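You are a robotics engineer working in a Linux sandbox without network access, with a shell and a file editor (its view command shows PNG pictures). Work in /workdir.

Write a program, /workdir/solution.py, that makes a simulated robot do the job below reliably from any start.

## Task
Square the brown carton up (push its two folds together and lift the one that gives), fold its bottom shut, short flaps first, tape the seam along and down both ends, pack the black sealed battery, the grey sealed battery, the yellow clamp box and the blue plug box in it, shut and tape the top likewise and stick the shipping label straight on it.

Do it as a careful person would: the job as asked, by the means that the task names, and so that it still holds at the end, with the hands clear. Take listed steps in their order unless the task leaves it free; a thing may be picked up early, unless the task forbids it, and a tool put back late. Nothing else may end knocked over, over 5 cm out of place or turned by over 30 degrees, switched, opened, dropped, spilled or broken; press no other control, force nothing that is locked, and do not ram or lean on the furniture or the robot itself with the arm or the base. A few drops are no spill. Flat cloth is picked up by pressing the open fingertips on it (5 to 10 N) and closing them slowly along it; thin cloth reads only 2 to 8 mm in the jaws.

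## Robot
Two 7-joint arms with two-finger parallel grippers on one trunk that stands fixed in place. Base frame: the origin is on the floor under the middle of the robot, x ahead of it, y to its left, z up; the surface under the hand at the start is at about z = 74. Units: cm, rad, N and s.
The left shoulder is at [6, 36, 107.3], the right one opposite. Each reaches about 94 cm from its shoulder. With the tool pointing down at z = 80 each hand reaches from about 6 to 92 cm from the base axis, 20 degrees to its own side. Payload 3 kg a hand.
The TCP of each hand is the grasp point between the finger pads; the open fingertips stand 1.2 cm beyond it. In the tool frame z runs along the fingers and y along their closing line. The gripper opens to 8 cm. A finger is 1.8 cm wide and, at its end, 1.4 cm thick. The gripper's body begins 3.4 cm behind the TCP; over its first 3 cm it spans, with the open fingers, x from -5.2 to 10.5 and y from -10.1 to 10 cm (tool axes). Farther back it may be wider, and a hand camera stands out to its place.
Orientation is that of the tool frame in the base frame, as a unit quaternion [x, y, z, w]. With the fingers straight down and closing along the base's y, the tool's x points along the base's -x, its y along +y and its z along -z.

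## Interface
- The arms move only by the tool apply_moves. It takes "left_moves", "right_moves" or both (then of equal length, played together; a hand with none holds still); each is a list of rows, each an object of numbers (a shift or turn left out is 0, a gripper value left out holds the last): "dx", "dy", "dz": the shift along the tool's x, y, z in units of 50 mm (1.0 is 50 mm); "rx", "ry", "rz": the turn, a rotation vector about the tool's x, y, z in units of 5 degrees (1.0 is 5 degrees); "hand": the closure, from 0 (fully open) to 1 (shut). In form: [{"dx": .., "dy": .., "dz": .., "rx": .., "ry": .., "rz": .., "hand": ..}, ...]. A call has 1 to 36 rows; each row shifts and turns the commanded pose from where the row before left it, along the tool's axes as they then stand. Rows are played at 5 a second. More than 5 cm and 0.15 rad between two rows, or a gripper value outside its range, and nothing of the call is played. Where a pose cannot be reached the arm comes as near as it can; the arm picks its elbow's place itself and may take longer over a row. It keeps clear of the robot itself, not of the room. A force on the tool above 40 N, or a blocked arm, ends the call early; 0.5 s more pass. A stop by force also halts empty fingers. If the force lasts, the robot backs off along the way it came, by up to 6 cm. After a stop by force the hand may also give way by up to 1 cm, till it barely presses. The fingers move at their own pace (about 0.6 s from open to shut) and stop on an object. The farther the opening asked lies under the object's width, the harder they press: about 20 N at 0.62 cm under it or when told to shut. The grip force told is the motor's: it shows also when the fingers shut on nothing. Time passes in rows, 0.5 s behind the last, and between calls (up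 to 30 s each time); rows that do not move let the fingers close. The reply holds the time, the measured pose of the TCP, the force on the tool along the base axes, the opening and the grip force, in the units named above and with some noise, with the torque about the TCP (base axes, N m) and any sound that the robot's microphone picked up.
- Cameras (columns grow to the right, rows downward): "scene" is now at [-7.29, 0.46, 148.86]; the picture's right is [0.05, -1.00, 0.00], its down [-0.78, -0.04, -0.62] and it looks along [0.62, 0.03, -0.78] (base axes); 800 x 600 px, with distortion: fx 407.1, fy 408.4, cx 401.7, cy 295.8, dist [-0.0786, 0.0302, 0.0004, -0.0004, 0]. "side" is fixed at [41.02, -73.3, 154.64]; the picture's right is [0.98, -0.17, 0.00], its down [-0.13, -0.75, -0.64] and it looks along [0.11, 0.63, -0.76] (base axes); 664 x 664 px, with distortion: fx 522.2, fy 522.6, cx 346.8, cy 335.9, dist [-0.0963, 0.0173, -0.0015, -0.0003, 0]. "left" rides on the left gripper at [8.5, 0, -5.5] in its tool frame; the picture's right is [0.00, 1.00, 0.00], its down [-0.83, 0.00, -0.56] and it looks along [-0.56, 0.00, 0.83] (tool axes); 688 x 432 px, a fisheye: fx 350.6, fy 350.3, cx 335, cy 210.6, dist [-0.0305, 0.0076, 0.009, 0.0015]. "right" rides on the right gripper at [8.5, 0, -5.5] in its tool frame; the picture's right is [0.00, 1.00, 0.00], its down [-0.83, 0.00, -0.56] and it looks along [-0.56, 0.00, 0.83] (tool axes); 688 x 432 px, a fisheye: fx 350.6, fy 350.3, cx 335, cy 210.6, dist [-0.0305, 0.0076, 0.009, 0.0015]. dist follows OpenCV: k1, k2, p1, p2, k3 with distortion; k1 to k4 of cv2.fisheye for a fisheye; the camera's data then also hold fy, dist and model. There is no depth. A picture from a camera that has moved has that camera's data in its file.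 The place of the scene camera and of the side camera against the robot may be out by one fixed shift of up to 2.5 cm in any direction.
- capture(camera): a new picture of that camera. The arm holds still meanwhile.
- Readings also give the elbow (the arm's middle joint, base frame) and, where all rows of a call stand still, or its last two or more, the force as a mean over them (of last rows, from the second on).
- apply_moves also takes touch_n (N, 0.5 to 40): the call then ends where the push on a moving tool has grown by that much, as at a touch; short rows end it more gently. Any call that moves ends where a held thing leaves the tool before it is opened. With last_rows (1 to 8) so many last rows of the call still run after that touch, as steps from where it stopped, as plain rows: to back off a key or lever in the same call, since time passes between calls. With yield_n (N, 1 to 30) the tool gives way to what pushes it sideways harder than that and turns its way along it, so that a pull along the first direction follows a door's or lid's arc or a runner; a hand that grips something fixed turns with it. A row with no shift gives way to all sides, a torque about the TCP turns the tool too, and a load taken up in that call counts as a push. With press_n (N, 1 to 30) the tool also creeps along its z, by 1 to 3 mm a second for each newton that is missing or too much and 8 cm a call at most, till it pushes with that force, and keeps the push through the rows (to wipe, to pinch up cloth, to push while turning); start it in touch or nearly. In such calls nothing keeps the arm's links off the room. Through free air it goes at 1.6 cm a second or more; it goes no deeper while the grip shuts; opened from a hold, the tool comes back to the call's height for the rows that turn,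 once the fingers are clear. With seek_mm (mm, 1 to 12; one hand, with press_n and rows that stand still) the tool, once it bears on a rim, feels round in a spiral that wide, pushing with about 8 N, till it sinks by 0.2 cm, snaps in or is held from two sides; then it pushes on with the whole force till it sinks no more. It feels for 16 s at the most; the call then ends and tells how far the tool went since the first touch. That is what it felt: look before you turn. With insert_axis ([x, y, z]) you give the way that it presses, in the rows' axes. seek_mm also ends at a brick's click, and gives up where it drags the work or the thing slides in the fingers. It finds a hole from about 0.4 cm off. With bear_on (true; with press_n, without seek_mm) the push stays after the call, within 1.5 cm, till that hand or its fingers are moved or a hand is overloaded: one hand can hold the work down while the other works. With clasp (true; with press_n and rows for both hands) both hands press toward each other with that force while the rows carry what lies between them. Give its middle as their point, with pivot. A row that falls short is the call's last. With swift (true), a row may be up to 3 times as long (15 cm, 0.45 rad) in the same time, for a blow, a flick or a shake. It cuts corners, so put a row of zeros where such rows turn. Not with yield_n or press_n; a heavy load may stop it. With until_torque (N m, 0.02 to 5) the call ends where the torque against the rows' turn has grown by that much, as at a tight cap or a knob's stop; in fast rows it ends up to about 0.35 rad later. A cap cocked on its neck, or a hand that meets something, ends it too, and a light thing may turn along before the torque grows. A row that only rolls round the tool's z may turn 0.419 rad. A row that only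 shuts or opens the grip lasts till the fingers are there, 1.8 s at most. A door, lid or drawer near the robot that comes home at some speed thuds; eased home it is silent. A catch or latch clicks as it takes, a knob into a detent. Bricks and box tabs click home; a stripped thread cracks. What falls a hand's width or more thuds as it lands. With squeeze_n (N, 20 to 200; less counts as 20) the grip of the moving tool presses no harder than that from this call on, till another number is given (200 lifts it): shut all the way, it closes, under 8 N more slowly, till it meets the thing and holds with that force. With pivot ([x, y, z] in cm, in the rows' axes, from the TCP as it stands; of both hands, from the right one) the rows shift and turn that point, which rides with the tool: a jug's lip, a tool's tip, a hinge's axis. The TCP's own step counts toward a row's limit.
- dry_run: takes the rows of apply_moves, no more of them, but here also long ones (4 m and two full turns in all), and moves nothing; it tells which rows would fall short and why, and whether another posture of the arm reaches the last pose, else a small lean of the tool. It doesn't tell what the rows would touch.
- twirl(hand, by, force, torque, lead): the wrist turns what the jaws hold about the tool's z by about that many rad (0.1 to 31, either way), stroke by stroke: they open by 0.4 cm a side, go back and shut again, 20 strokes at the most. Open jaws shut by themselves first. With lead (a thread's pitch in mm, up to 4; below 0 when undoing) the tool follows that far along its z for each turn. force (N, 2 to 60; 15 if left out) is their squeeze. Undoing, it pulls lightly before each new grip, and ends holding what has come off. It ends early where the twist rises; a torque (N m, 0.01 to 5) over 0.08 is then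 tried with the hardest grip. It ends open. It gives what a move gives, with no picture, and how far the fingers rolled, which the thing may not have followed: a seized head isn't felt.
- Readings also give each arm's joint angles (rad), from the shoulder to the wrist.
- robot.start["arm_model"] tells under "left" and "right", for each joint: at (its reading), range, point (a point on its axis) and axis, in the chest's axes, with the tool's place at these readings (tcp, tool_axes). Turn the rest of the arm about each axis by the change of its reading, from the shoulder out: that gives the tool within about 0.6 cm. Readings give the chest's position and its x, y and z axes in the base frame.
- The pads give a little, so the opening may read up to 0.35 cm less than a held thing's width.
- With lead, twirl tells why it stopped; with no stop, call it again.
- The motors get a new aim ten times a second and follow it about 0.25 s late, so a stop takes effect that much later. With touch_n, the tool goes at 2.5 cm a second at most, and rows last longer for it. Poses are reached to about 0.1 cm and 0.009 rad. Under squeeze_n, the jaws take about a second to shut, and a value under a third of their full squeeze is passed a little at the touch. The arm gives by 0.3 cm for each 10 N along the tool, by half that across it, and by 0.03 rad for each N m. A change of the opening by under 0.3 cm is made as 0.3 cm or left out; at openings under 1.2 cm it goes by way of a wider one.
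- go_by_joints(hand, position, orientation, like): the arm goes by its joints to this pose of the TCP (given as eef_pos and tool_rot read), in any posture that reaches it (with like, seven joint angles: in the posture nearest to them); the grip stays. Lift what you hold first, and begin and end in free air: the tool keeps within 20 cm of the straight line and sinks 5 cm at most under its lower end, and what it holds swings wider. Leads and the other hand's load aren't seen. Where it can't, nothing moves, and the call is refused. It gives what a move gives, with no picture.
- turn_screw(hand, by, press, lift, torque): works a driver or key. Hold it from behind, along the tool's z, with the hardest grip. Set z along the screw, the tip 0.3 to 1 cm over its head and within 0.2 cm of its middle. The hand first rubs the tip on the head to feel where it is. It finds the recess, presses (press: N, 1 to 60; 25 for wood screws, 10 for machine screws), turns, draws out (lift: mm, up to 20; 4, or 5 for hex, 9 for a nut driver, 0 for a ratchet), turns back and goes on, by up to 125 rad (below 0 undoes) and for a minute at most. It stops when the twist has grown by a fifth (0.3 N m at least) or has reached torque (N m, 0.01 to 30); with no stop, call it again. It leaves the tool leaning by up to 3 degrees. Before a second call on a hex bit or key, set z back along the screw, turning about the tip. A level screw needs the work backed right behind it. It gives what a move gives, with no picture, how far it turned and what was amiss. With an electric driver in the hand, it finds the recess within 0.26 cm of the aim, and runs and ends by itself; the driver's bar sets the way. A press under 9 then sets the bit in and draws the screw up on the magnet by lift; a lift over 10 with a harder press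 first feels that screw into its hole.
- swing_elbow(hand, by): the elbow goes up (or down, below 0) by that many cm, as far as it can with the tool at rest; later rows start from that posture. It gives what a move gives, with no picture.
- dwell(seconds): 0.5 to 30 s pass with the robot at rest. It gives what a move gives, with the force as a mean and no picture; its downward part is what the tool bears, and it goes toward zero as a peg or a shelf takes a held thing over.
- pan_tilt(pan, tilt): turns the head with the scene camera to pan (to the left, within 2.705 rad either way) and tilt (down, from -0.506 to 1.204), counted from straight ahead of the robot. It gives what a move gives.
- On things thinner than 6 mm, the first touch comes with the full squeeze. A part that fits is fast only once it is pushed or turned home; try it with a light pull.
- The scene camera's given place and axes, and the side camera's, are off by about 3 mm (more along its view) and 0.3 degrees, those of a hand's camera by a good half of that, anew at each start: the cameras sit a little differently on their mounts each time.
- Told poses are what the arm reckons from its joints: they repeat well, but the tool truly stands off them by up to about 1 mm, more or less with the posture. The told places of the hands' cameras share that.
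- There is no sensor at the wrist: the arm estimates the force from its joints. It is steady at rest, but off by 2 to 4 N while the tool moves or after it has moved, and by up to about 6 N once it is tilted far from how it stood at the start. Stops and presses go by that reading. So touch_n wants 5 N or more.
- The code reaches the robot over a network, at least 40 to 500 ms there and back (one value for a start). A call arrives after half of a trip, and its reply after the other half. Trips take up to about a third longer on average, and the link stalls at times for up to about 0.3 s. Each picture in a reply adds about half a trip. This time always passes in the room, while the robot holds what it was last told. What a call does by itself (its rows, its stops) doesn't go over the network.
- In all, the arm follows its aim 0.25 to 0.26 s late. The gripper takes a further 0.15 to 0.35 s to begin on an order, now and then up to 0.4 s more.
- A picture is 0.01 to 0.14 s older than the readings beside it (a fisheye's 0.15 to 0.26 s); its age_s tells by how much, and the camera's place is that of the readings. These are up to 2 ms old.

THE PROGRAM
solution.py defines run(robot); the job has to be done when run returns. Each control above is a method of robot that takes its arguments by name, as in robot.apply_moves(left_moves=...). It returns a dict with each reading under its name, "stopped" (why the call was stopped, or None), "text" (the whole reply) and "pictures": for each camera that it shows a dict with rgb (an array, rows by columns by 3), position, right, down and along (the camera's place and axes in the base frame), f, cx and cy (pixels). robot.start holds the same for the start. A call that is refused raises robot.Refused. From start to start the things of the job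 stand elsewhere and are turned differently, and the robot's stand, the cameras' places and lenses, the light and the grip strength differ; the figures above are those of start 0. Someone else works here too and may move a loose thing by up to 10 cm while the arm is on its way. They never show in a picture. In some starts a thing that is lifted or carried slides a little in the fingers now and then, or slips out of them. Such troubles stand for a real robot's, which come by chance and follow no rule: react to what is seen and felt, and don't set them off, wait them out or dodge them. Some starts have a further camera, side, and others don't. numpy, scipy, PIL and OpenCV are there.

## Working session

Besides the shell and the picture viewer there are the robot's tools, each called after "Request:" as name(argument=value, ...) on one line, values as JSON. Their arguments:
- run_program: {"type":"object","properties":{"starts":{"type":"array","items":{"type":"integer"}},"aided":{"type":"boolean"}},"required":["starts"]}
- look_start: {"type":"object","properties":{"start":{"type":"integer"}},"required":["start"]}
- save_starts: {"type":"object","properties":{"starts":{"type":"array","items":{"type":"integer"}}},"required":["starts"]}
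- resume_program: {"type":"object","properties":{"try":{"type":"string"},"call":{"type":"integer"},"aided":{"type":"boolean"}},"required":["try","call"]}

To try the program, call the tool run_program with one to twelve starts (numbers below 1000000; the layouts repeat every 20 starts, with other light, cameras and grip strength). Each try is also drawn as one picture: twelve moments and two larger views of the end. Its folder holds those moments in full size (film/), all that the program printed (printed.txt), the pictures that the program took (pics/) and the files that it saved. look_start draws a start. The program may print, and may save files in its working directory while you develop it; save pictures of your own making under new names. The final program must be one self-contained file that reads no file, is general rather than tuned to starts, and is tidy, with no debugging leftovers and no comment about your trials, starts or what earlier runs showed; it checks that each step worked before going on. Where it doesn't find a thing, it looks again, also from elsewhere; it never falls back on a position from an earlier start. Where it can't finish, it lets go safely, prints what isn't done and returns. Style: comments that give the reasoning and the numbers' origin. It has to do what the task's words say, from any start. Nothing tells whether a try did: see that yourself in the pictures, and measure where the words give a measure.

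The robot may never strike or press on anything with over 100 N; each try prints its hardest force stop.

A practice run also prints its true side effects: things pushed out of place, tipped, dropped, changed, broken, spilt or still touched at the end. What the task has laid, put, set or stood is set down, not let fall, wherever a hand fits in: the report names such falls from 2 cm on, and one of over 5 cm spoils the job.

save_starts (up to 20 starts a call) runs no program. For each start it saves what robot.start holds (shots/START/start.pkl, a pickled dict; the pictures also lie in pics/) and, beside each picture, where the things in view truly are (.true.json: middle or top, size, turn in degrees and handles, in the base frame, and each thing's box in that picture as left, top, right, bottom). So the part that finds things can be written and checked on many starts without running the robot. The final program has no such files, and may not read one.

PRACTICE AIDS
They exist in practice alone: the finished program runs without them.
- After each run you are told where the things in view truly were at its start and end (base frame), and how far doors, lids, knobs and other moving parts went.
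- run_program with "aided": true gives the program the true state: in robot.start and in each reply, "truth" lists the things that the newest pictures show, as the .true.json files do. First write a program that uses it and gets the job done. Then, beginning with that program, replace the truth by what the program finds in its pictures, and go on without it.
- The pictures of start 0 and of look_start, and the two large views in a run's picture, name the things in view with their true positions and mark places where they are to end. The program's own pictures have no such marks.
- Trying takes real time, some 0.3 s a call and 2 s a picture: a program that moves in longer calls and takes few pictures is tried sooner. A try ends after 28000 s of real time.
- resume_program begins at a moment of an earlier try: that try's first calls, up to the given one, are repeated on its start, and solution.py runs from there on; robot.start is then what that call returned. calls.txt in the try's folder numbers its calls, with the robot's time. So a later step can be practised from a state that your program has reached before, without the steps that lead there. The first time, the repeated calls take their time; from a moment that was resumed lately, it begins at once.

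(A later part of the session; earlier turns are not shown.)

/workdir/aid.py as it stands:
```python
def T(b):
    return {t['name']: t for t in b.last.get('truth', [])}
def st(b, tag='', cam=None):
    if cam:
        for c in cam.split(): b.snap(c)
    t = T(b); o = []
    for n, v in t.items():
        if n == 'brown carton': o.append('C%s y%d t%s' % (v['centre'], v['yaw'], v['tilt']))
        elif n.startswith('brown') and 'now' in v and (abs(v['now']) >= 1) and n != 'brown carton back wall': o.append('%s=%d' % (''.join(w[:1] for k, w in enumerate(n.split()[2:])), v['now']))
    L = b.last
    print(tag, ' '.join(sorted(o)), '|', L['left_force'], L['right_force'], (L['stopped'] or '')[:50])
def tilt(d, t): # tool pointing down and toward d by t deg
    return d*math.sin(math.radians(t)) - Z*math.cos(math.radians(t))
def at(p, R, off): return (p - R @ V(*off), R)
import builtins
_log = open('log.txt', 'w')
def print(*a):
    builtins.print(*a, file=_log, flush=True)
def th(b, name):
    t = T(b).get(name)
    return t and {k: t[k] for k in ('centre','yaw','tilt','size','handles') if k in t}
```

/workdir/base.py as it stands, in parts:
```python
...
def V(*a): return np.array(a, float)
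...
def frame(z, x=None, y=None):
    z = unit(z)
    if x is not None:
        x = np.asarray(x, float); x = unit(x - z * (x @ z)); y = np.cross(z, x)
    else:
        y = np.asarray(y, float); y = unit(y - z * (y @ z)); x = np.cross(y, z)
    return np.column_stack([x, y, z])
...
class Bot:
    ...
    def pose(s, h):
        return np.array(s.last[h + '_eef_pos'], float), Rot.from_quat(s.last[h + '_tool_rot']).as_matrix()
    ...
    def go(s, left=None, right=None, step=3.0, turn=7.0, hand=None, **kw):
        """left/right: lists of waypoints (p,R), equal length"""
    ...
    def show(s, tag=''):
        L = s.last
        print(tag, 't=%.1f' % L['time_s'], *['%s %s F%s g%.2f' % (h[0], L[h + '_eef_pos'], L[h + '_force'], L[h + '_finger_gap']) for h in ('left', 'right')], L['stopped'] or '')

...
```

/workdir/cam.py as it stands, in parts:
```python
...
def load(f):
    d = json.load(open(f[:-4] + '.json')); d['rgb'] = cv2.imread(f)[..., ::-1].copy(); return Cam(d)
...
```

View /workdir/v/a.png

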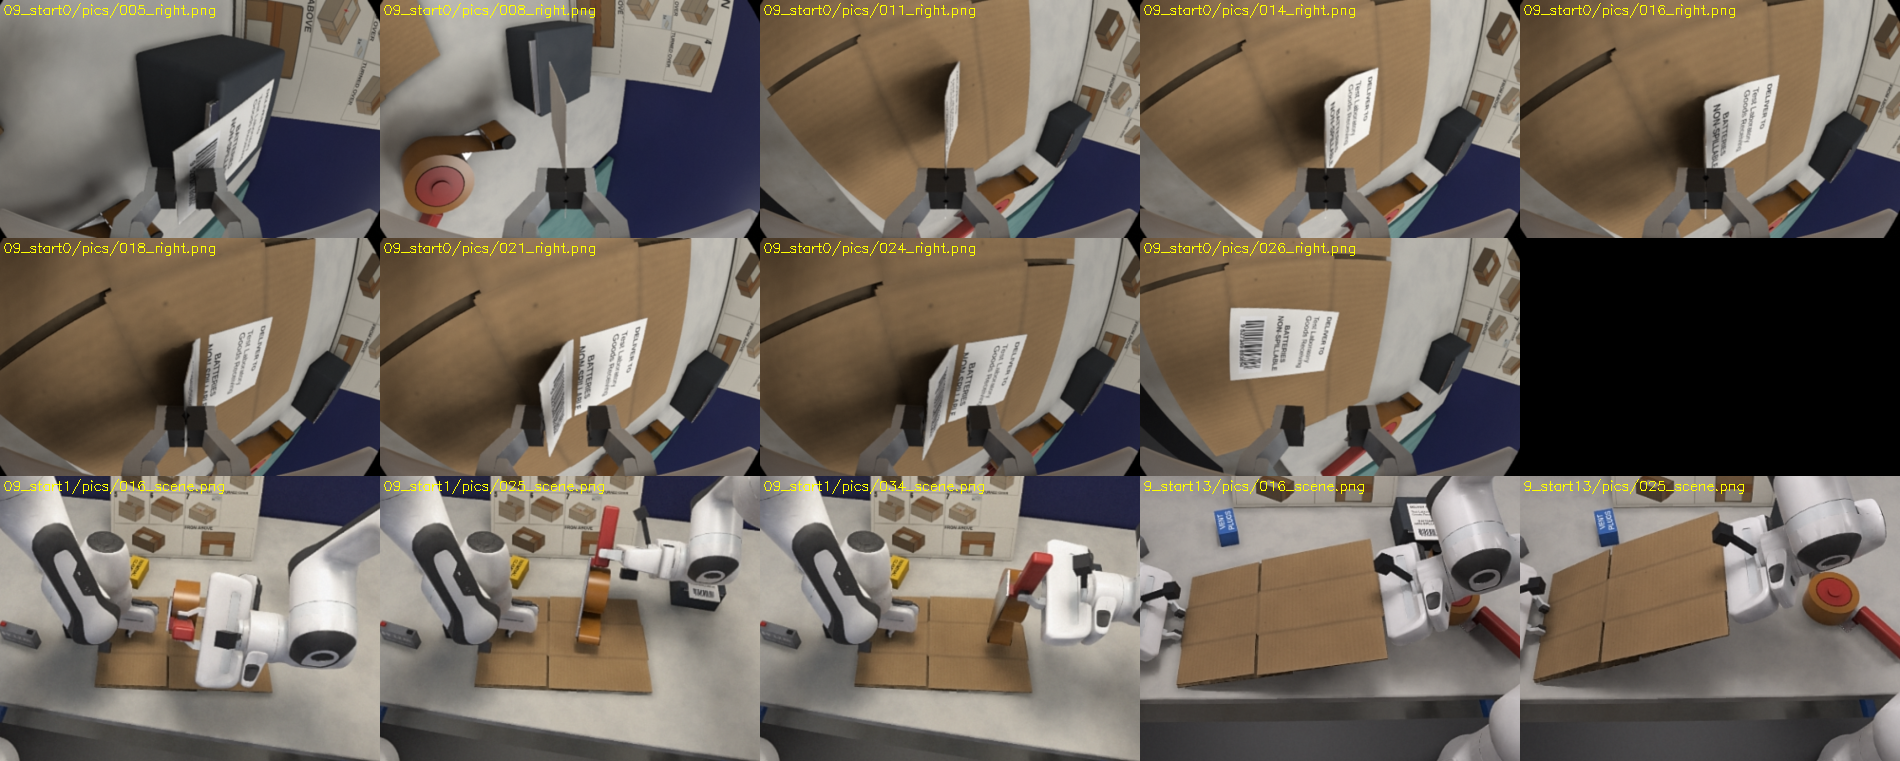

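Request:
save_starts(starts=[33,53,73,93,113])

```text
shots/33: start.pkl, pics/000_scene.true.json, pics/000_right.true.json, pics/000_left.true.json, pics/000_side.true.json
shots/53: start.pkl, pics/000_scene.true.json, pics/000_right.true.json, pics/000_left.true.json, pics/000_side.true.json
shots/73: start.pkl, pics/000_scene.true.json, pics/000_right.true.json, pics/000_left.true.json, pics/000_side.true.json
shots/93: start.pkl, pics/000_scene.true.json, pics/000_right.true.json, pics/000_left.true.json, pics/000_side.true.json
shots/113: start.pkl, pics/000_scene.true.json, pics/000_right.true.json, pics/000_left.true.json, pics/000_side.true.json
```

```bash
cd /workdir; python3 -c "
import pickle,json
for i in (13,33,53,73,93,113):
    s=pickle.load(open(f'shots/{i}/start.pkl','rb')); print(i,s['pictures']['scene']['position'],s['pictures']['scene']['f'],s['left_eef_pos'],list(s['pictures']),json.load(open(f'shots/{i}/pics/000_scene.true.json'))['things'][0])
"
```

```text
13 [-8.370e+00 -1.000e-01  1.477e+02] 429.5 [52.47, 41.07, 99.75] ['scene', 'right', 'left', 'side'] {'name': 'brown carton', 'centre': [36.8, 6.6, 74.2], 'size': [24.0, 10.1, 0.4], 'yaw': -91.0, 'tilt': 0, 'foot_top_z': [74.0, 74.3]}
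33 [ -7.47   0.79 148.67] 390.1 [40.21, 37.34, 99.56] ['scene', 'right', 'left', 'side'] {'name': 'brown carton', 'centre': [36.8, 6.6, 74.2], 'size': [24.0, 10.1, 0.4], 'yaw': -91.0, 'tilt': 0, 'foot_top_z': [74.0, 74.3]}
53 [ -8.56   1.04 147.59] 421.9 [39.71, 33.48, 101.31] ['scene', 'right', 'left', 'side'] {'name': 'brown carton', 'centre': [36.8, 6.6, 74.2], 'size': [24.0, 10.1, 0.4], 'yaw': -91.0, 'tilt': 0, 'foot_top_z': [74.0, 74.3]}
73 [ -7.43   0.63 148.7 ] 435.5 [48.98, 32.86, 101.44] ['scene', 'right', 'left', 'side'] {'name': 'brown carton', 'centre': [36.8, 6.6, 74.2], 'size': [24.0, 10.1, 0.4], 'yaw': -91.0, 'tilt': 0, 'foot_top_z': [74.0, 74.3]}
93 [ -7.4    0.53 148.74] 412.4 [50.42, 34.58, 108.06] ['scene', 'right', 'left', 'side'] {'name': 'brown carton', 'centre': [36.8, 6.6, 74.2], 'size': [24.0, 10.1, 0.4], 'yaw': -91.0, 'tilt': 0, 'foot_top_z': [74.0, 74.3]}
113 [ -7.45   0.72 148.69] 334.2 [40.9, 34.46, 106.24] ['scene', 'right', 'left', 'side'] {'name': 'brown carton', 'centre': [36.8, 6.6, 74.2], 'size': [24.0, 10.1, 0.4], 'yaw': -91.0, 'tilt': 0, 'foot_top_z': [74.0, 74.3]}
```

```bash
cd /workdir; cat >> aid.py <<'E'
def variant(b): return {429.5:0,390.1:1,421.9:2,435.5:3,412.4:4,334.2:5}[b.r.start['pictures']['scene']['f']]
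E
cat > e3.py <<'E'
def run(robot):
    b = Bot(robot); k = variant(b)
    tl, zl, tr, zr, pre = [(10,.45,25,1.0,0),(10,.45,25,1.0,1),(15,.6,25,1.0,1),(10,.45,15,.65,1)][k]
    c = T(b)['brown carton']; yaw = math.radians(c['yaw'])
    u = V(math.cos(yaw), math.sin(yaw), 0); v = np.cross(Z, u); o = V(c['centre'][0], c['centre'][1], 74)
    def P(a, bb, h): return o + a*u + bb*v + h*Z
    def RR(t): return frame(tilt(-u, t), x=-u)
    CL = (0.9, 0, 1.2); CR = (0.9, 0, 1.2)
    RL = frame(tilt(u, tl), x=u)
    b.go(left=[at(P(-12.6,0,10), RL, CL),at(P(-12.6,0,1.5), RL, CL)], right=[at(P(30.,0,10), RR(tr), CR),at(P(30.,0,2), RR(tr), CR)], hand=0.5, step=4, turn=8)
    b.go(left=at(P(-12.4,0,zl), RL, CL), right=at(P(29.6,0,zr), RR(tr), CR))
    st(b,'down'); b.show()
    b.go(right=at(P(27.5,0,zr), RR(tr), CR), step=.25, touch_n=8); st(b,'touch'); b.show()
    p,R=b.pose('right'); c0=p+R@V(*CR); a0=(c0-o)@u; print('a0',a0)
    def arc(phi, t, s, dr=0):
        R = RR(t); r = 17.0+dr
        f = P(a0-17.0 + r*math.cos(math.radians(phi)), 0, zr-.6 + r*math.sin(math.radians(phi)))
        return at(f + s*R[:,2], R, CR)
    for phi,t,s,dr in ([(2,tr,0,-.4),(2,tr,0,-.8)] if not pre else [(2,tr,0,-.2),(7,tr,0,-.3)])+[(7,tr,0,-.8),(12,tr,0,-.7),(20,tr,0,-.4),(35,tr,0,-.1)]:
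        b.go(right=arc(phi,t,s,dr), step=.7, turn=6); st(b,phi)
    if T(b).get('brown carton left wall',T(b).get('brown carton right wall'))['now']<10: return
    b.go(right=[arc(35,60,0,0.1),arc(35,60,1,0.8),arc(35,60,2,0.3)], step=.7, turn=7); st(b,'shovel')
    RL = frame(tilt(u, 47), x=u)
    b.go(left=at(P(-12.4,0,1.6), RL, CL), step=.3, turn=7); st(b,'left tilt')
    b.go(right=[arc(a,60,2,.3) for a in (45,)], step=2); st(b,45)
    b.go(right=[arc(a,60,2,.3) for a in (38,30,22)], step=2); st(b,'back 22')
    b.go(right=[arc(a,60,2) for a in (30,38,45,55,65,75)], step=2); st(b,75)
    b.go(right=[arc(a,60,2) for a in (65,55,45,35)], step=2); st(b,'back 35')
    b.go(right=[arc(a,60,2) for a in (45,55,65,75,85,90)], step=2); st(b,90)
    b.go(right=[arc(a,60,2) for a in (85,75,65,55,45)], step=2); st(b,'back 45')
E
cat base.py camlib.py aid.py e3.py > solution.py
```

```text
(no output)
```

Request:
run_program(starts=[13,33,53,73], aided=true)

```text
start 13: the program ran to its end; ended at 32 s after 17 calls; force stops 3, the hardest at 43 N; side effects: pk carton right is still touched; picture: runs/011_start13/film.png
truly, at the start (base frame, cm): brown carton middle [36.8, 6.6, 74.2], turned -91.0 degrees; black sealed battery middle [50.5, 41.9, 76.9], turned 51.0 degrees; brown carton inside top [32.3, 6.7, 82.8], turned -91.0 degrees; grey sealed battery middle [60.7, 35.0, 76.9], turned 50.0 degrees; yellow clamp box middle [38.6, 38.9, 76.0], turned 98.0 degrees; blue plug box middle [64.2, 11.9, 76.2], turned 13.0 degrees; shipping label middle [60.5, -35.0, 81.5], turned -90.0 degrees; brown carton back top flap middle [45.8, -10.5, 75.2], turned to 0.0 degrees (shut 90.0, open 0.0); carton leaflet middle [82.9, -10.0, 87.3], turned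 -90.0 degrees; brown carton front top flap middle [46.2, 6.4, 74.2], turned to 0.0 degrees (shut 90.0, open 0.0); brown carton right top flap middle [45.4, -14.1, 74.5], turned to -0.0 degrees (shut 90.0, open 0.0); brown carton left top flap middle [45.8, 10.0, 74.9], turned to 0.0 degrees (shut 90.0, open 0.0); brown carton back wall middle [36.4, -10.4, 75.2], turned to 178.0 degrees (shut 90.0, open 0.0); brown carton right wall middle [36.4, -13.9, 74.5], turned to 2.0 degrees (shut 90.0, open 0.0); brown carton left wall middle [36.8, 10.1, 74.9], turned to 2.0 degrees (shut 90.0, open 0.0); label feeder middle [63.1, -35.0, 77.7], turned -90.0 degrees
truly, at the end (base frame, cm): brown carton middle [37.4, 9.4, 74.6], turned -90.0 degrees; black sealed battery middle [50.5, 41.9, 76.9], turned 51.0 degrees; brown carton inside top [33.0, 9.6, 83.2], turned -90.0 degrees; grey sealed battery middle [60.7, 35.0, 76.9], turned 50.0 degrees; yellow clamp box middle [38.6, 38.9, 76.0], turned 98.0 degrees; blue plug box middle [64.2, 11.9, 76.2], turned 13.0 degrees; shipping label middle [60.5, -35.0, 81.5], turned -90.0 degrees; brown carton left wall middle [37.4, 15.1, 80.1], turned to 39.0 degrees (shut 90.0, open 0.0); brown carton right wall middle [37.5, -9.2, 80.6], turned to 39.0 degrees (shut 90.0, open 0.0); brown carton right bottom flap middle [28.5, -9.2, 80.6], turned to -0.0 degrees (shut 90.0, open 0.0); brown carton left top flap middle [46.4, 15.1, 80.1], turned to 0.0 degrees (shut 90.0, open 0.0); brown carton left bottom flap middle [28.4, 15.0, 80.1], turned to 0.0 degrees (shut 90.0, open 0.0); brown carton back wall middle [37.5, -3.5, 86.1], turned to 141.0 degrees (shut 90.0, open 0.0); brown carton right top flap middle [46.5, -9.1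, 80.6], turned to -0.0 degrees (shut 90.0, open 0.0); brown carton back bottom flap middle [28.1, -3.5, 86.1], turned to -0.0 degrees (shut 90.0, open 0.0); brown carton front top flap middle [46.8, 9.4, 74.6], turned to 0.9 degrees (shut 90.0, open 0.0)
truly, parts that move: brown carton back top flap turns from 90 (shut) to 0 (open) degrees: 0 at the start, 0 to 0 on the way, 0 at the end; brown carton front top flap turns from 90 (shut) to 0 (open) degrees: 0 at the start, 0 to 0.9 on the way, 0.9 at the end; brown carton right top flap turns from 90 (shut) to 0 (open) degrees: -0 at the start, -0 to -0 on the way, -0 at the end; brown carton left top flap turns from 90 (shut) to 0 (open) degrees: 0 at the start, 0 to 0 on the way, 0 at the end; brown carton back wall turns from 90 (shut) to 0 (open) degrees: 178 at the start, 109.6 to 178 on the way, 141 at the end; brown carton right wall turns from 90 (shut) to 0 (open) degrees: 2 at the start, 2 to 70.4 on the way, 39 at the end; brown carton left wall turns from 90 (shut) to 0 (open) degrees: 2 at the start, 2 to 70.4 on the way, 39 at the end; brown carton left bottom flap turns from 90 (shut) to 0 (open) degrees: 0 at the start, 0 to 0 on the way, 0 at the end

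start 33: the program ran to its end; ended at 33 s after 17 calls; force stops 1, the hardest at 40 N; side effects: none; picture: runs/011_start33/film.png
truly, at the start (base frame, cm): brown carton middle [36.8, 6.6, 74.2], turned -91.0 degrees; black sealed battery middle [50.5, 41.9, 76.9], turned 51.0 degrees; brown carton inside top [32.3, 6.7, 82.8], turned -91.0 degrees; grey sealed battery middle [60.7, 35.0, 76.9], turned 50.0 degrees; yellow clamp box middle [38.6, 38.9, 76.0], turned 98.0 degrees; blue plug box middle [64.2, 11.9, 76.2], turned 13.0 degrees; shipping label middle [60.5, -35.0, 81.5], turned -90.0 degrees; brown carton back top flap middle [45.8, -10.5, 75.2], turned to 0.0 degrees (shut 90.0, open 0.0); brown carton back wall middle [36.4, -10.4, 75.2], turned to 178.0 degrees (shut 90.0, open 0.0); brown carton front top flap middle [46.2, 6.4, 74.2], turned to 0.0 degrees (shut 90.0, open 0.0); carton leaflet middle [82.9, -10.0, 87.3], turned -90.0 degrees; brown carton left top flap middle [45.8, 10.0, 74.9], turned to 0.0 degrees (shut 90.0, open 0.0); label feeder middle [63.1, -35.0, 77.7], turned -90.0 degrees; brown carton left wall middle [36.8, 10.1, 74.9], turned to 2.0 degrees (shut 90.0, open 0.0); brown carton back bottom flap middle [27.1, -10.2, 75.2], turned to 0.0 degrees (shut 90.0, open 0.0); brown carton left bottom flap middle [27.8, 10.3, 74.9], turned to 0.0 degrees (shut 90.0, open 0.0)
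truly, at the end (base frame, cm): brown carton middle [36.8, 8.0, 74.2], turned -90.0 degrees; black sealed battery middle [50.5, 41.9, 76.9], turned 51.0 degrees; brown carton inside top [32.3, 8.0, 82.8], turned -90.0 degrees; grey sealed battery middle [60.7, 35.0, 76.9], turned 50.0 degrees; yellow clamp box middle [38.6, 38.9, 76.0], turned 98.0 degrees; blue plug box middle [64.2, 11.9, 76.2], turned 13.0 degrees; shipping label middle [60.5, -35.0, 81.5], turned -90.0 degrees; brown carton left wall middle [36.8, 11.6, 75.9], turned to 8.8 degrees (shut 90.0, open 0.0); brown carton back wall middle [36.7, -8.8, 77.2], turned to 171.3 degrees (shut 90.0, open 0.0); brown carton left top flap middle [45.8, 11.5, 75.9], turned to 0.0 degrees (shut 90.0, open 0.0); brown carton left bottom flap middle [27.8, 11.7, 75.9], turned to 0.0 degrees (shut 90.0, open 0.0); brown carton right bottom flap middle [27.6, -12.4, 75.5], turned to -0.0 degrees (shut 90.0, open 0.0); brown carton back top flap middle [46.1, -8.9, 77.1], turned to 0.0 degrees (shut 90.0, open 0.0); brown carton back bottom flap middle [27.3, -8.7, 77.1], turned to 0.0 degrees (shut 90.0, open 0.0); brown carton front top flap middle [46.2, 7.9, 74.2], turned to 0.1 degrees (shut 90.0, open 0.0); brown carton front bottom flap middle [27.4, 8.1, 74.2], turned to 0.1 degrees (shut 90.0, open 0.0)
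truly, parts that move: brown carton back top flap turns from 90 (shut) to 0 (open) degrees: 0 at the start, 0 to 0 on the way, 0 at the end; brown carton back wall turns from 90 (shut) to 0 (open) degrees: 178 at the start, 137 to 178 on the way, 171.3 at the end; brown carton front top flap turns from 90 (shut) to 0 (open) degrees: 0 at the start, 0 to 0.1 on the way, 0.1 at the end; brown carton left top flap turns from 90 (shut) to 0 (open) degrees: 0 at the start, 0 to 0 on the way, 0 at the end; brown carton left wall turns from 90 (shut) to 0 (open) degrees: 2 at the start, 2 to 43 on the way, 8.8 at the end; brown carton back bottom flap turns from 90 (shut) to 0 (open) degrees: 0 at the start, 0 to 0 on the way, 0 at the end; brown carton left bottom flap turns from 90 (shut) to 0 (open) degrees: 0 at the start, 0 to 0 on the way, 0 at the end; brown carton front bottom flap turns from 90 (shut) to 0 (open) degrees: 0 at the start, 0 to 0.1 on the way, 0.1 at the end

start 53: the program ran to its end; ended at 31 s after 17 calls; force stops 0; side effects: pk carton right is still touched; pk carton left is still touched; picture: runs/011_start53/film.png
truly, at the start (base frame, cm): brown carton middle [36.8, 6.6, 74.2], turned -91.0 degrees; black sealed battery middle [50.5, 41.9, 76.9], turned 51.0 degrees; brown carton inside top [32.3, 6.7, 82.8], turned -91.0 degrees; grey sealed battery middle [60.7, 35.0, 76.9], turned 50.0 degrees; yellow clamp box middle [38.6, 38.9, 76.0], turned 98.0 degrees; blue plug box middle [64.2, 11.9, 76.2], turned 13.0 degrees; shipping label middle [60.5, -35.0, 81.5], turned -90.0 degrees; brown carton back top flap middle [45.8, -10.5, 75.2], turned to 0.0 degrees (shut 90.0, open 0.0); brown carton front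 top flap middle [46.2, 6.4, 74.2], turned to 0.0 degrees (shut 90.0, open 0.0); brown carton right top flap middle [45.4, -14.1, 74.5], turned to -0.0 degrees (shut 90.0, open 0.0); brown carton left top flap middle [45.8, 10.0, 74.9], turned to 0.0 degrees (shut 90.0, open 0.0); brown carton left wall middle [36.8, 10.1, 74.9], turned to 2.0 degrees (shut 90.0, open 0.0); brown carton back wall middle [36.4, -10.4, 75.2], turned to 178.0 degrees (shut 90.0, open 0.0); carton leaflet middle [82.9, -10.0, 87.3], turned -90.0 degrees; brown carton right wall middle [36.4, -13.9, 74.5], turned to 2.0 degrees (shut 90.0, open 0.0); brown carton left bottom flap middle [27.8, 10.3, 74.9], turned to 0.0 degrees (shut 90.0, open 0.0)
truly, at the end (base frame, cm): brown carton middle [36.8, 8.0, 75.3], turned -91.0 degrees; black sealed battery middle [50.5, 41.9, 76.9], turned 51.0 degrees; brown carton inside top [32.3, 8.9, 84.0], turned -91.0 degrees; grey sealed battery middle [60.7, 35.0, 76.9], turned 50.0 degrees; yellow clamp box middle [38.6, 38.9, 76.0], turned 98.0 degrees; blue plug box middle [64.2, 11.9, 76.2], turned 13.0 degrees; shipping label middle [60.5, -35.0, 81.5], turned -90.0 degrees; brown carton right wall middle [36.4, -10.6, 82.0], turned to 34.1 degrees (shut 90.0, open 0.0); brown carton left wall middle [36.8, 13.5, 79.9], turned to 34.1 degrees (shut 90.0, open 0.0); brown carton right top flap middle [45.4, -10.7, 82.0], turned to -0.0 degrees (shut 90.0, open 0.0); brown carton right bottom flap middle [27.4, -10.4, 82.0], turned to -0.0 degrees (shut 90.0, open 0.0); brown carton back wall middle [36.5, -5.0, 86.6], turned to 145.9 degrees (shut 90.0, open 0.0); brown carton left top flap middle [45.8, 13.4, 79.9], turned to 0.0 degrees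 (shut 90.0, open 0.0); brown carton left bottom flap middle [27.9, 13.7, 79.9], turned to 0.0 degrees (shut 90.0, open 0.0); brown carton back top flap middle [45.9, -5.2, 86.6], turned to 0.0 degrees (shut 90.0, open 0.0); brown carton back bottom flap middle [27.1, -4.9, 86.6], turned to 0.0 degrees (shut 90.0, open 0.0)
truly, parts that move: brown carton back top flap turns from 90 (shut) to 0 (open) degrees: 0 at the start, 0 to 0 on the way, 0 at the end; brown carton front top flap turns from 90 (shut) to 0 (open) degrees: 0 at the start, 0 to 0.2 on the way, 0.1 at the end; brown carton right top flap turns from 90 (shut) to 0 (open) degrees: -0 at the start, -0 to -0 on the way, -0 at the end; brown carton left top flap turns from 90 (shut) to 0 (open) degrees: 0 at the start, 0 to 0 on the way, 0 at the end; brown carton left wall turns from 90 (shut) to 0 (open) degrees: 2 at the start, 2 to 64.4 on the way, 34.1 at the end; brown carton back wall turns from 90 (shut) to 0 (open) degrees: 178 at the start, 115.6 to 178 on the way, 145.9 at the end; brown carton right wall turns from 90 (shut) to 0 (open) degrees: 2 at the start, 2 to 64.4 on the way, 34.1 at the end; brown carton left bottom flap turns from 90 (shut) to 0 (open) degrees: 0 at the start, 0 to 0 on the way, 0 at the end

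start 73: the program ran to its end; ended at 17 s after 9 calls; force stops 0; side effects: pk carton right is still touched; pk carton left is still touched; picture: runs/011_start73/film.png
truly, at the start (base frame, cm): brown carton middle [36.8, 6.6, 74.2], turned -91.0 degrees; black sealed battery middle [50.5, 41.9, 76.9], turned 51.0 degrees; brown carton inside top [32.3, 6.7, 82.8], turned -91.0 degrees; grey sealed battery middle [60.7, 35.0, 76.9], turned 50.0 degrees; yellow clamp box middle [38.6, 38.9, 76.0], turned 98.0 degrees; blue plug box middle [64.2, 11.9, 76.2], turned 13.0 degrees; shipping label middle [60.5, -35.0, 81.5], turned -90.0 degrees; brown carton back top flap middle [45.8, -10.5, 75.2], turned to 0.0 degrees (shut 90.0, open 0.0); brown carton right top flap middle [45.4, -14.1, 74.5], turned to -0.0 degrees (shut 90.0, open 0.0); brown carton back wall middle [36.4, -10.4, 75.2], turned to 178.0 degrees (shut 90.0, open 0.0); brown carton right wall middle [36.4, -13.9, 74.5], turned to 2.0 degrees (shut 90.0, open 0.0); brown carton front top flap middle [46.2, 6.4, 74.2], turned to 0.0 degrees (shut 90.0, open 0.0); brown carton left top flap middle [45.8, 10.0, 74.9], turned to 0.0 degrees (shut 90.0, open 0.0); brown carton back bottom flap middle [27.1, -10.2, 75.2], turned to 0.0 degrees (shut 90.0, open 0.0); brown carton left wall middle [36.8, 10.1, 74.9], turned to 2.0 degrees (shut 90.0, open 0.0); brown carton right bottom flap middle [27.4, -13.7, 74.5], turned to -0.0 degrees (shut 90.0, open 0.0)
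truly, at the end (base frame, cm): brown carton middle [36.8, 8.5, 76.9], turned -91.0 degrees; black sealed battery middle [50.5, 41.9, 76.9], turned 51.0 degrees; brown carton inside top [32.3, 10.6, 85.3], turned -91.0 degrees; grey sealed battery middle [60.7, 35.0, 76.9], turned 50.0 degrees; yellow clamp box middle [38.6, 38.9, 76.0], turned 98.0 degrees; blue plug box middle [64.2, 11.9, 76.2], turned 13.0 degrees; shipping label middle [60.5, -35.0, 81.5], turned -90.0 degrees; brown carton left wall middle [36.8, 12.1, 76.8], turned to 2.3 degrees (shut 90.0, open 0.0); brown carton right wall middle [36.5, -11.4, 81.8], turned to 2.2 degrees (shut 90.0, open 0.0); brown carton left bottom flap middle [27.8, 12.3, 76.8], turned to 0.0 degrees (shut 90.0, open 0.0); brown carton left top flap middle [45.8, 12.0, 76.8], turned to 0.0 degrees (shut 90.0, open 0.0); brown carton back wall middle [36.5, -7.8, 81.7], turned to 177.8 degrees (shut 90.0, open 0.0); brown carton right bottom flap middle [27.5, -11.2, 81.8], turned to -0.0 degrees (shut 90.0, open 0.0); brown carton right top flap middle [45.5, -11.5, 81.8], turned to -0.0 degrees (shut 90.0, open 0.0); brown carton front bottom flap middle [27.4, 8.7, 76.9], turned to 0.0 degrees (shut 90.0, open 0.0); brown carton front top flap middle [46.2, 8.4, 76.9], turned to 0.0 degrees (shut 90.0, open 0.0)
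truly, parts that move: brown carton back top flap turns from 90 (shut) to 0 (open) degrees: 0 at the start, 0 to 0 on the way, 0 at the end; brown carton right top flap turns from 90 (shut) to 0 (open) degrees: -0 at the start, -0 to -0 on the way, -0 at the end; brown carton back wall turns from 90 (shut) to 0 (open) degrees: 178 at the start, 177.8 to 178 on the way, 177.8 at the end; brown carton right wall turns from 90 (shut) to 0 (open) degrees: 2 at the start, 2 to 2.2 on the way, 2.2 at the end; brown carton front top flap turns from 90 (shut) to 0 (open) degrees: 0 at the start, 0 to 0 on the way, 0 at the end; brown carton left top flap turns from 90 (shut) to 0 (open) degrees: 0 at the start, 0 to 0 on the way, 0 at the end; brown carton back bottom flap turns from 90 (shut) to 0 (open) degrees: 0 at the start, 0 to 0 on the way, 0 at the end; brown carton left wall turns from 90 (shut) to 0 (open) degrees: 2 at the start, 2 to 2.3 on the way, 2.3 at the end
```

```bash
cd /workdir; for d in runs/010*; do echo $d; cut -c1-110 $d/log.txt; done; ls -l --time-style=full-iso runs/010*/printed.txt
```

```text
runs/010*cut: 'runs/010*/log.txt': No such file or directory
ls: cannot access 'runs/010*/printed.txt': No such file or directory
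```

```bash
cd /workdir; ls; ls runs; cat base.py; cat aid.py; cat e3.py
```

```text
aid.py
base.py
cam.py
camlib.py
e1.py
e2.py
e3.py
mont.py
pics
runs
rv.py
shots
solution.py
start0
v
002_start0
003_start0
004_start0
005_start0
006_start13
007_start13
007_start17
008_start0
008_start1
008_start13
009_start0
009_start1
009_start13
011_start13
011_start33
011_start53
011_start73
import math, json, pickle
import numpy as np
import cv2
from scipy.spatial.transform import Rotation as Rot, Slerp

def unit(v):
    v = np.asarray(v, float); return v / np.linalg.norm(v)
def V(*a): return np.array(a, float)
def rot(axis, deg): return Rot.from_rotvec(unit(axis) * math.radians(deg)).as_matrix()
def frame(z, x=None, y=None):
    z = unit(z)
    if x is not None:
        x = np.asarray(x, float); x = unit(x - z * (x @ z)); y = np.cross(z, x)
    else:
        y = np.asarray(y, float); y = unit(y - z * (y @ z)); x = np.cross(y, z)
    return np.column_stack([x, y, z])
X, Y, Z = np.eye(3)
DOWN = frame(-Z, x=-X)

class Bot:
    def __init__(s, robot):
        s.r = robot; s.last = robot.start; s.cmd = {h: s.pose(h) for h in ('left', 'right')}
    def pose(s, h):
        return np.array(s.last[h + '_eef_pos'], float), Rot.from_quat(s.last[h + '_tool_rot']).as_matrix()
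    def force(s, h): return np.array(s.last[h + '_force'], float)
    def gap(s, h): return s.last[h + '_finger_gap']
    def take(s, rep):
        s.last = {**s.last, **rep}; return rep
    def rows(s, start, poses, hand=None):
        p, R = start; out = []
        for q, Q in poses:
            d = R.T @ (q - p) / 5; w = Rot.from_matrix(R.T @ Q).as_rotvec() / math.radians(5)
            row = dict(dx=d[0], dy=d[1], dz=d[2], rx=w[0], ry=w[1], rz=w[2])
            row = {k: float(v) for k, v in row.items()}
            if hand is not None: row['hand'] = hand
            out.append(row); p, R = q, Q
        return out
    def go(s, left=None, right=None, step=3.0, turn=7.0, hand=None, **kw):
        """left/right: lists of waypoints (p,R), equal length"""
        tg = {h: (w if isinstance(w, list) else [w]) for h, w in (('left', left), ('right', right)) if w is not None}
        cur = {h: s.cmd[h] for h in tg}; path = {h: [] for h in tg}
        for i in range(len(next(iter(tg.values())))):
            n = 1
            for h in tg:
                q, Q = tg[h][i]; p, R = cur[h]
                if Q is None: Q = R
                tg[h][i] = (np.array(q, float), Q)
                n = max(n, math.ceil(np.linalg.norm(q - p) / step), math.ceil(math.degrees(Rot.from_matrix(R.T @ Q).magnitude()) / turn))
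            for h in tg:
                q, Q = tg[h][i]; p, R = cur[h]; w = Rot.from_matrix(R.T @ Q).as_rotvec()
                path[h] += [(p + (q - p) * k / n, R @ Rot.from_rotvec(w * k / n).as_matrix()) for k in range(1, n + 1)]
                cur[h] = (q, Q)
        n = len(next(iter(path.values())))
        for a in range(0, n, 36):
            rep = s.take(s.r.apply_moves(**{h + '_moves': s.rows(s.cmd[h], path[h][a:a + 36], hand) for h in tg}, **kw))
            for h in tg: s.cmd[h] = s.pose(h) if rep['stopped'] or 'press_n' in kw or 'yield_n' in kw else path[h][a:a + 36][-1]
            if rep['stopped']: break
        return rep
    def grip(s, h, c, n=1, **kw):
        return s.take(s.r.apply_moves(**{h + '_moves': [dict(hand=c)] * n}, **kw))
    def still(s, h='right', n=2):
        return s.take(s.r.apply_moves(**{h + '_moves': [dict(dx=0.0)] * n}))
    def snap(s, cam):
        rep = s.r.capture(camera=cam); s.take(rep); return rep['pictures'][cam]
    def show(s, tag=''):
        L = s.last
        print(tag, 't=%.1f' % L['time_s'], *['%s %s F%s g%.2f' % (h[0], L[h + '_eef_pos'], L[h + '_force'], L[h + '_finger_gap']) for h in ('left', 'right')], L['stopped'] or '')

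def look_pose(cam_at, target, up_x):
    """tool pose that puts the hand camera at cam_at looking at target; tool x roughly along up_x"""
    a = unit(np.asarray(target, float) - cam_at)
    C = frame(a, x=up_x)
    Ct = frame(V(-0.5625, 0, 0.8268), y=Y)
    R = C @ Ct.T
    return np.asarray(cam_at) - R @ V(8.5, 0, -5.5), R
def T(b):
    return {t['name']: t for t in b.last.get('truth', [])}
def st(b, tag='', cam=None):
    if cam:
        for c in cam.split(): b.snap(c)
    t = T(b); o = []
    for n, v in t.items():
        if n == 'brown carton': o.append('C%s y%d t%s' % (v['centre'], v['yaw'], v['tilt']))
        elif n.startswith('brown') and 'now' in v and (abs(v['now']) >= 1) and n != 'brown carton back wall': o.append('%s=%d' % (''.join(w[:1] for k, w in enumerate(n.split()[2:])), v['now']))
    L = b.last
    print(tag, ' '.join(sorted(o)), '|', L['left_force'], L['right_force'], (L['stopped'] or '')[:50])
def tilt(d, t): # tool pointing down and toward d by t deg
    return d*math.sin(math.radians(t)) - Z*math.cos(math.radians(t))
def at(p, R, off): return (p - R @ V(*off), R)
import builtins
_log = open('log.txt', 'w')
def print(*a):
    builtins.print(*a, file=_log, flush=True)
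def th(b, name):
    t = T(b).get(name)
    return t and {k: t[k] for k in ('centre','yaw','tilt','size','handles') if k in t}
def variant(b): return {429.5:0,390.1:1,421.9:2,435.5:3,412.4:4,334.2:5}[b.r.start['pictures']['scene']['f']]
def run(robot):
    b = Bot(robot); k = variant(b)
    tl, zl, tr, zr, pre = [(10,.45,25,1.0,0),(10,.45,25,1.0,1),(15,.6,25,1.0,1),(10,.45,15,.65,1)][k]
    c = T(b)['brown carton']; yaw = math.radians(c['yaw'])
    u = V(math.cos(yaw), math.sin(yaw), 0); v = np.cross(Z, u); o = V(c['centre'][0], c['centre'][1], 74)
    def P(a, bb, h): return o + a*u + bb*v + h*Z
    def RR(t): return frame(tilt(-u, t), x=-u)
    CL = (0.9, 0, 1.2); CR = (0.9, 0, 1.2)
    RL = frame(tilt(u, tl), x=u)
    b.go(left=[at(P(-12.6,0,10), RL, CL),at(P(-12.6,0,1.5), RL, CL)], right=[at(P(30.,0,10), RR(tr), CR),at(P(30.,0,2), RR(tr), CR)], hand=0.5, step=4, turn=8)
    b.go(left=at(P(-12.4,0,zl), RL, CL), right=at(P(29.6,0,zr), RR(tr), CR))
    st(b,'down'); b.show()
    b.go(right=at(P(27.5,0,zr), RR(tr), CR), step=.25, touch_n=8); st(b,'touch'); b.show()
    p,R=b.pose('right'); c0=p+R@V(*CR); a0=(c0-o)@u; print('a0',a0)
    def arc(phi, t, s, dr=0):
        R = RR(t); r = 17.0+dr
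        f = P(a0-17.0 + r*math.cos(math.radians(phi)), 0, zr-.6 + r*math.sin(math.radians(phi)))
        return at(f + s*R[:,2], R, CR)
    for phi,t,s,dr in ([(2,tr,0,-.4),(2,tr,0,-.8)] if not pre else [(2,tr,0,-.2),(7,tr,0,-.3)])+[(7,tr,0,-.8),(12,tr,0,-.7),(20,tr,0,-.4),(35,tr,0,-.1)]:
        b.go(right=arc(phi,t,s,dr), step=.7, turn=6); st(b,phi)
    if T(b).get('brown carton left wall',T(b).get('brown carton right wall'))['now']<10: return
    b.go(right=[arc(35,60,0,0.1),arc(35,60,1,0.8),arc(35,60,2,0.3)], step=.7, turn=7); st(b,'shovel')
    RL = frame(tilt(u, 47), x=u)
    b.go(left=at(P(-12.4,0,1.6), RL, CL), step=.3, turn=7); st(b,'left tilt')
    b.go(right=[arc(a,60,2,.3) for a in (45,)], step=2); st(b,45)
    b.go(right=[arc(a,60,2,.3) for a in (38,30,22)], step=2); st(b,'back 22')
    b.go(right=[arc(a,60,2) for a in (30,38,45,55,65,75)], step=2); st(b,75)
    b.go(right=[arc(a,60,2) for a in (65,55,45,35)], step=2); st(b,'back 35')
    b.go(right=[arc(a,60,2) for a in (45,55,65,75,85,90)], step=2); st(b,90)
    b.go(right=[arc(a,60,2) for a in (85,75,65,55,45)], step=2); st(b,'back 45')
```

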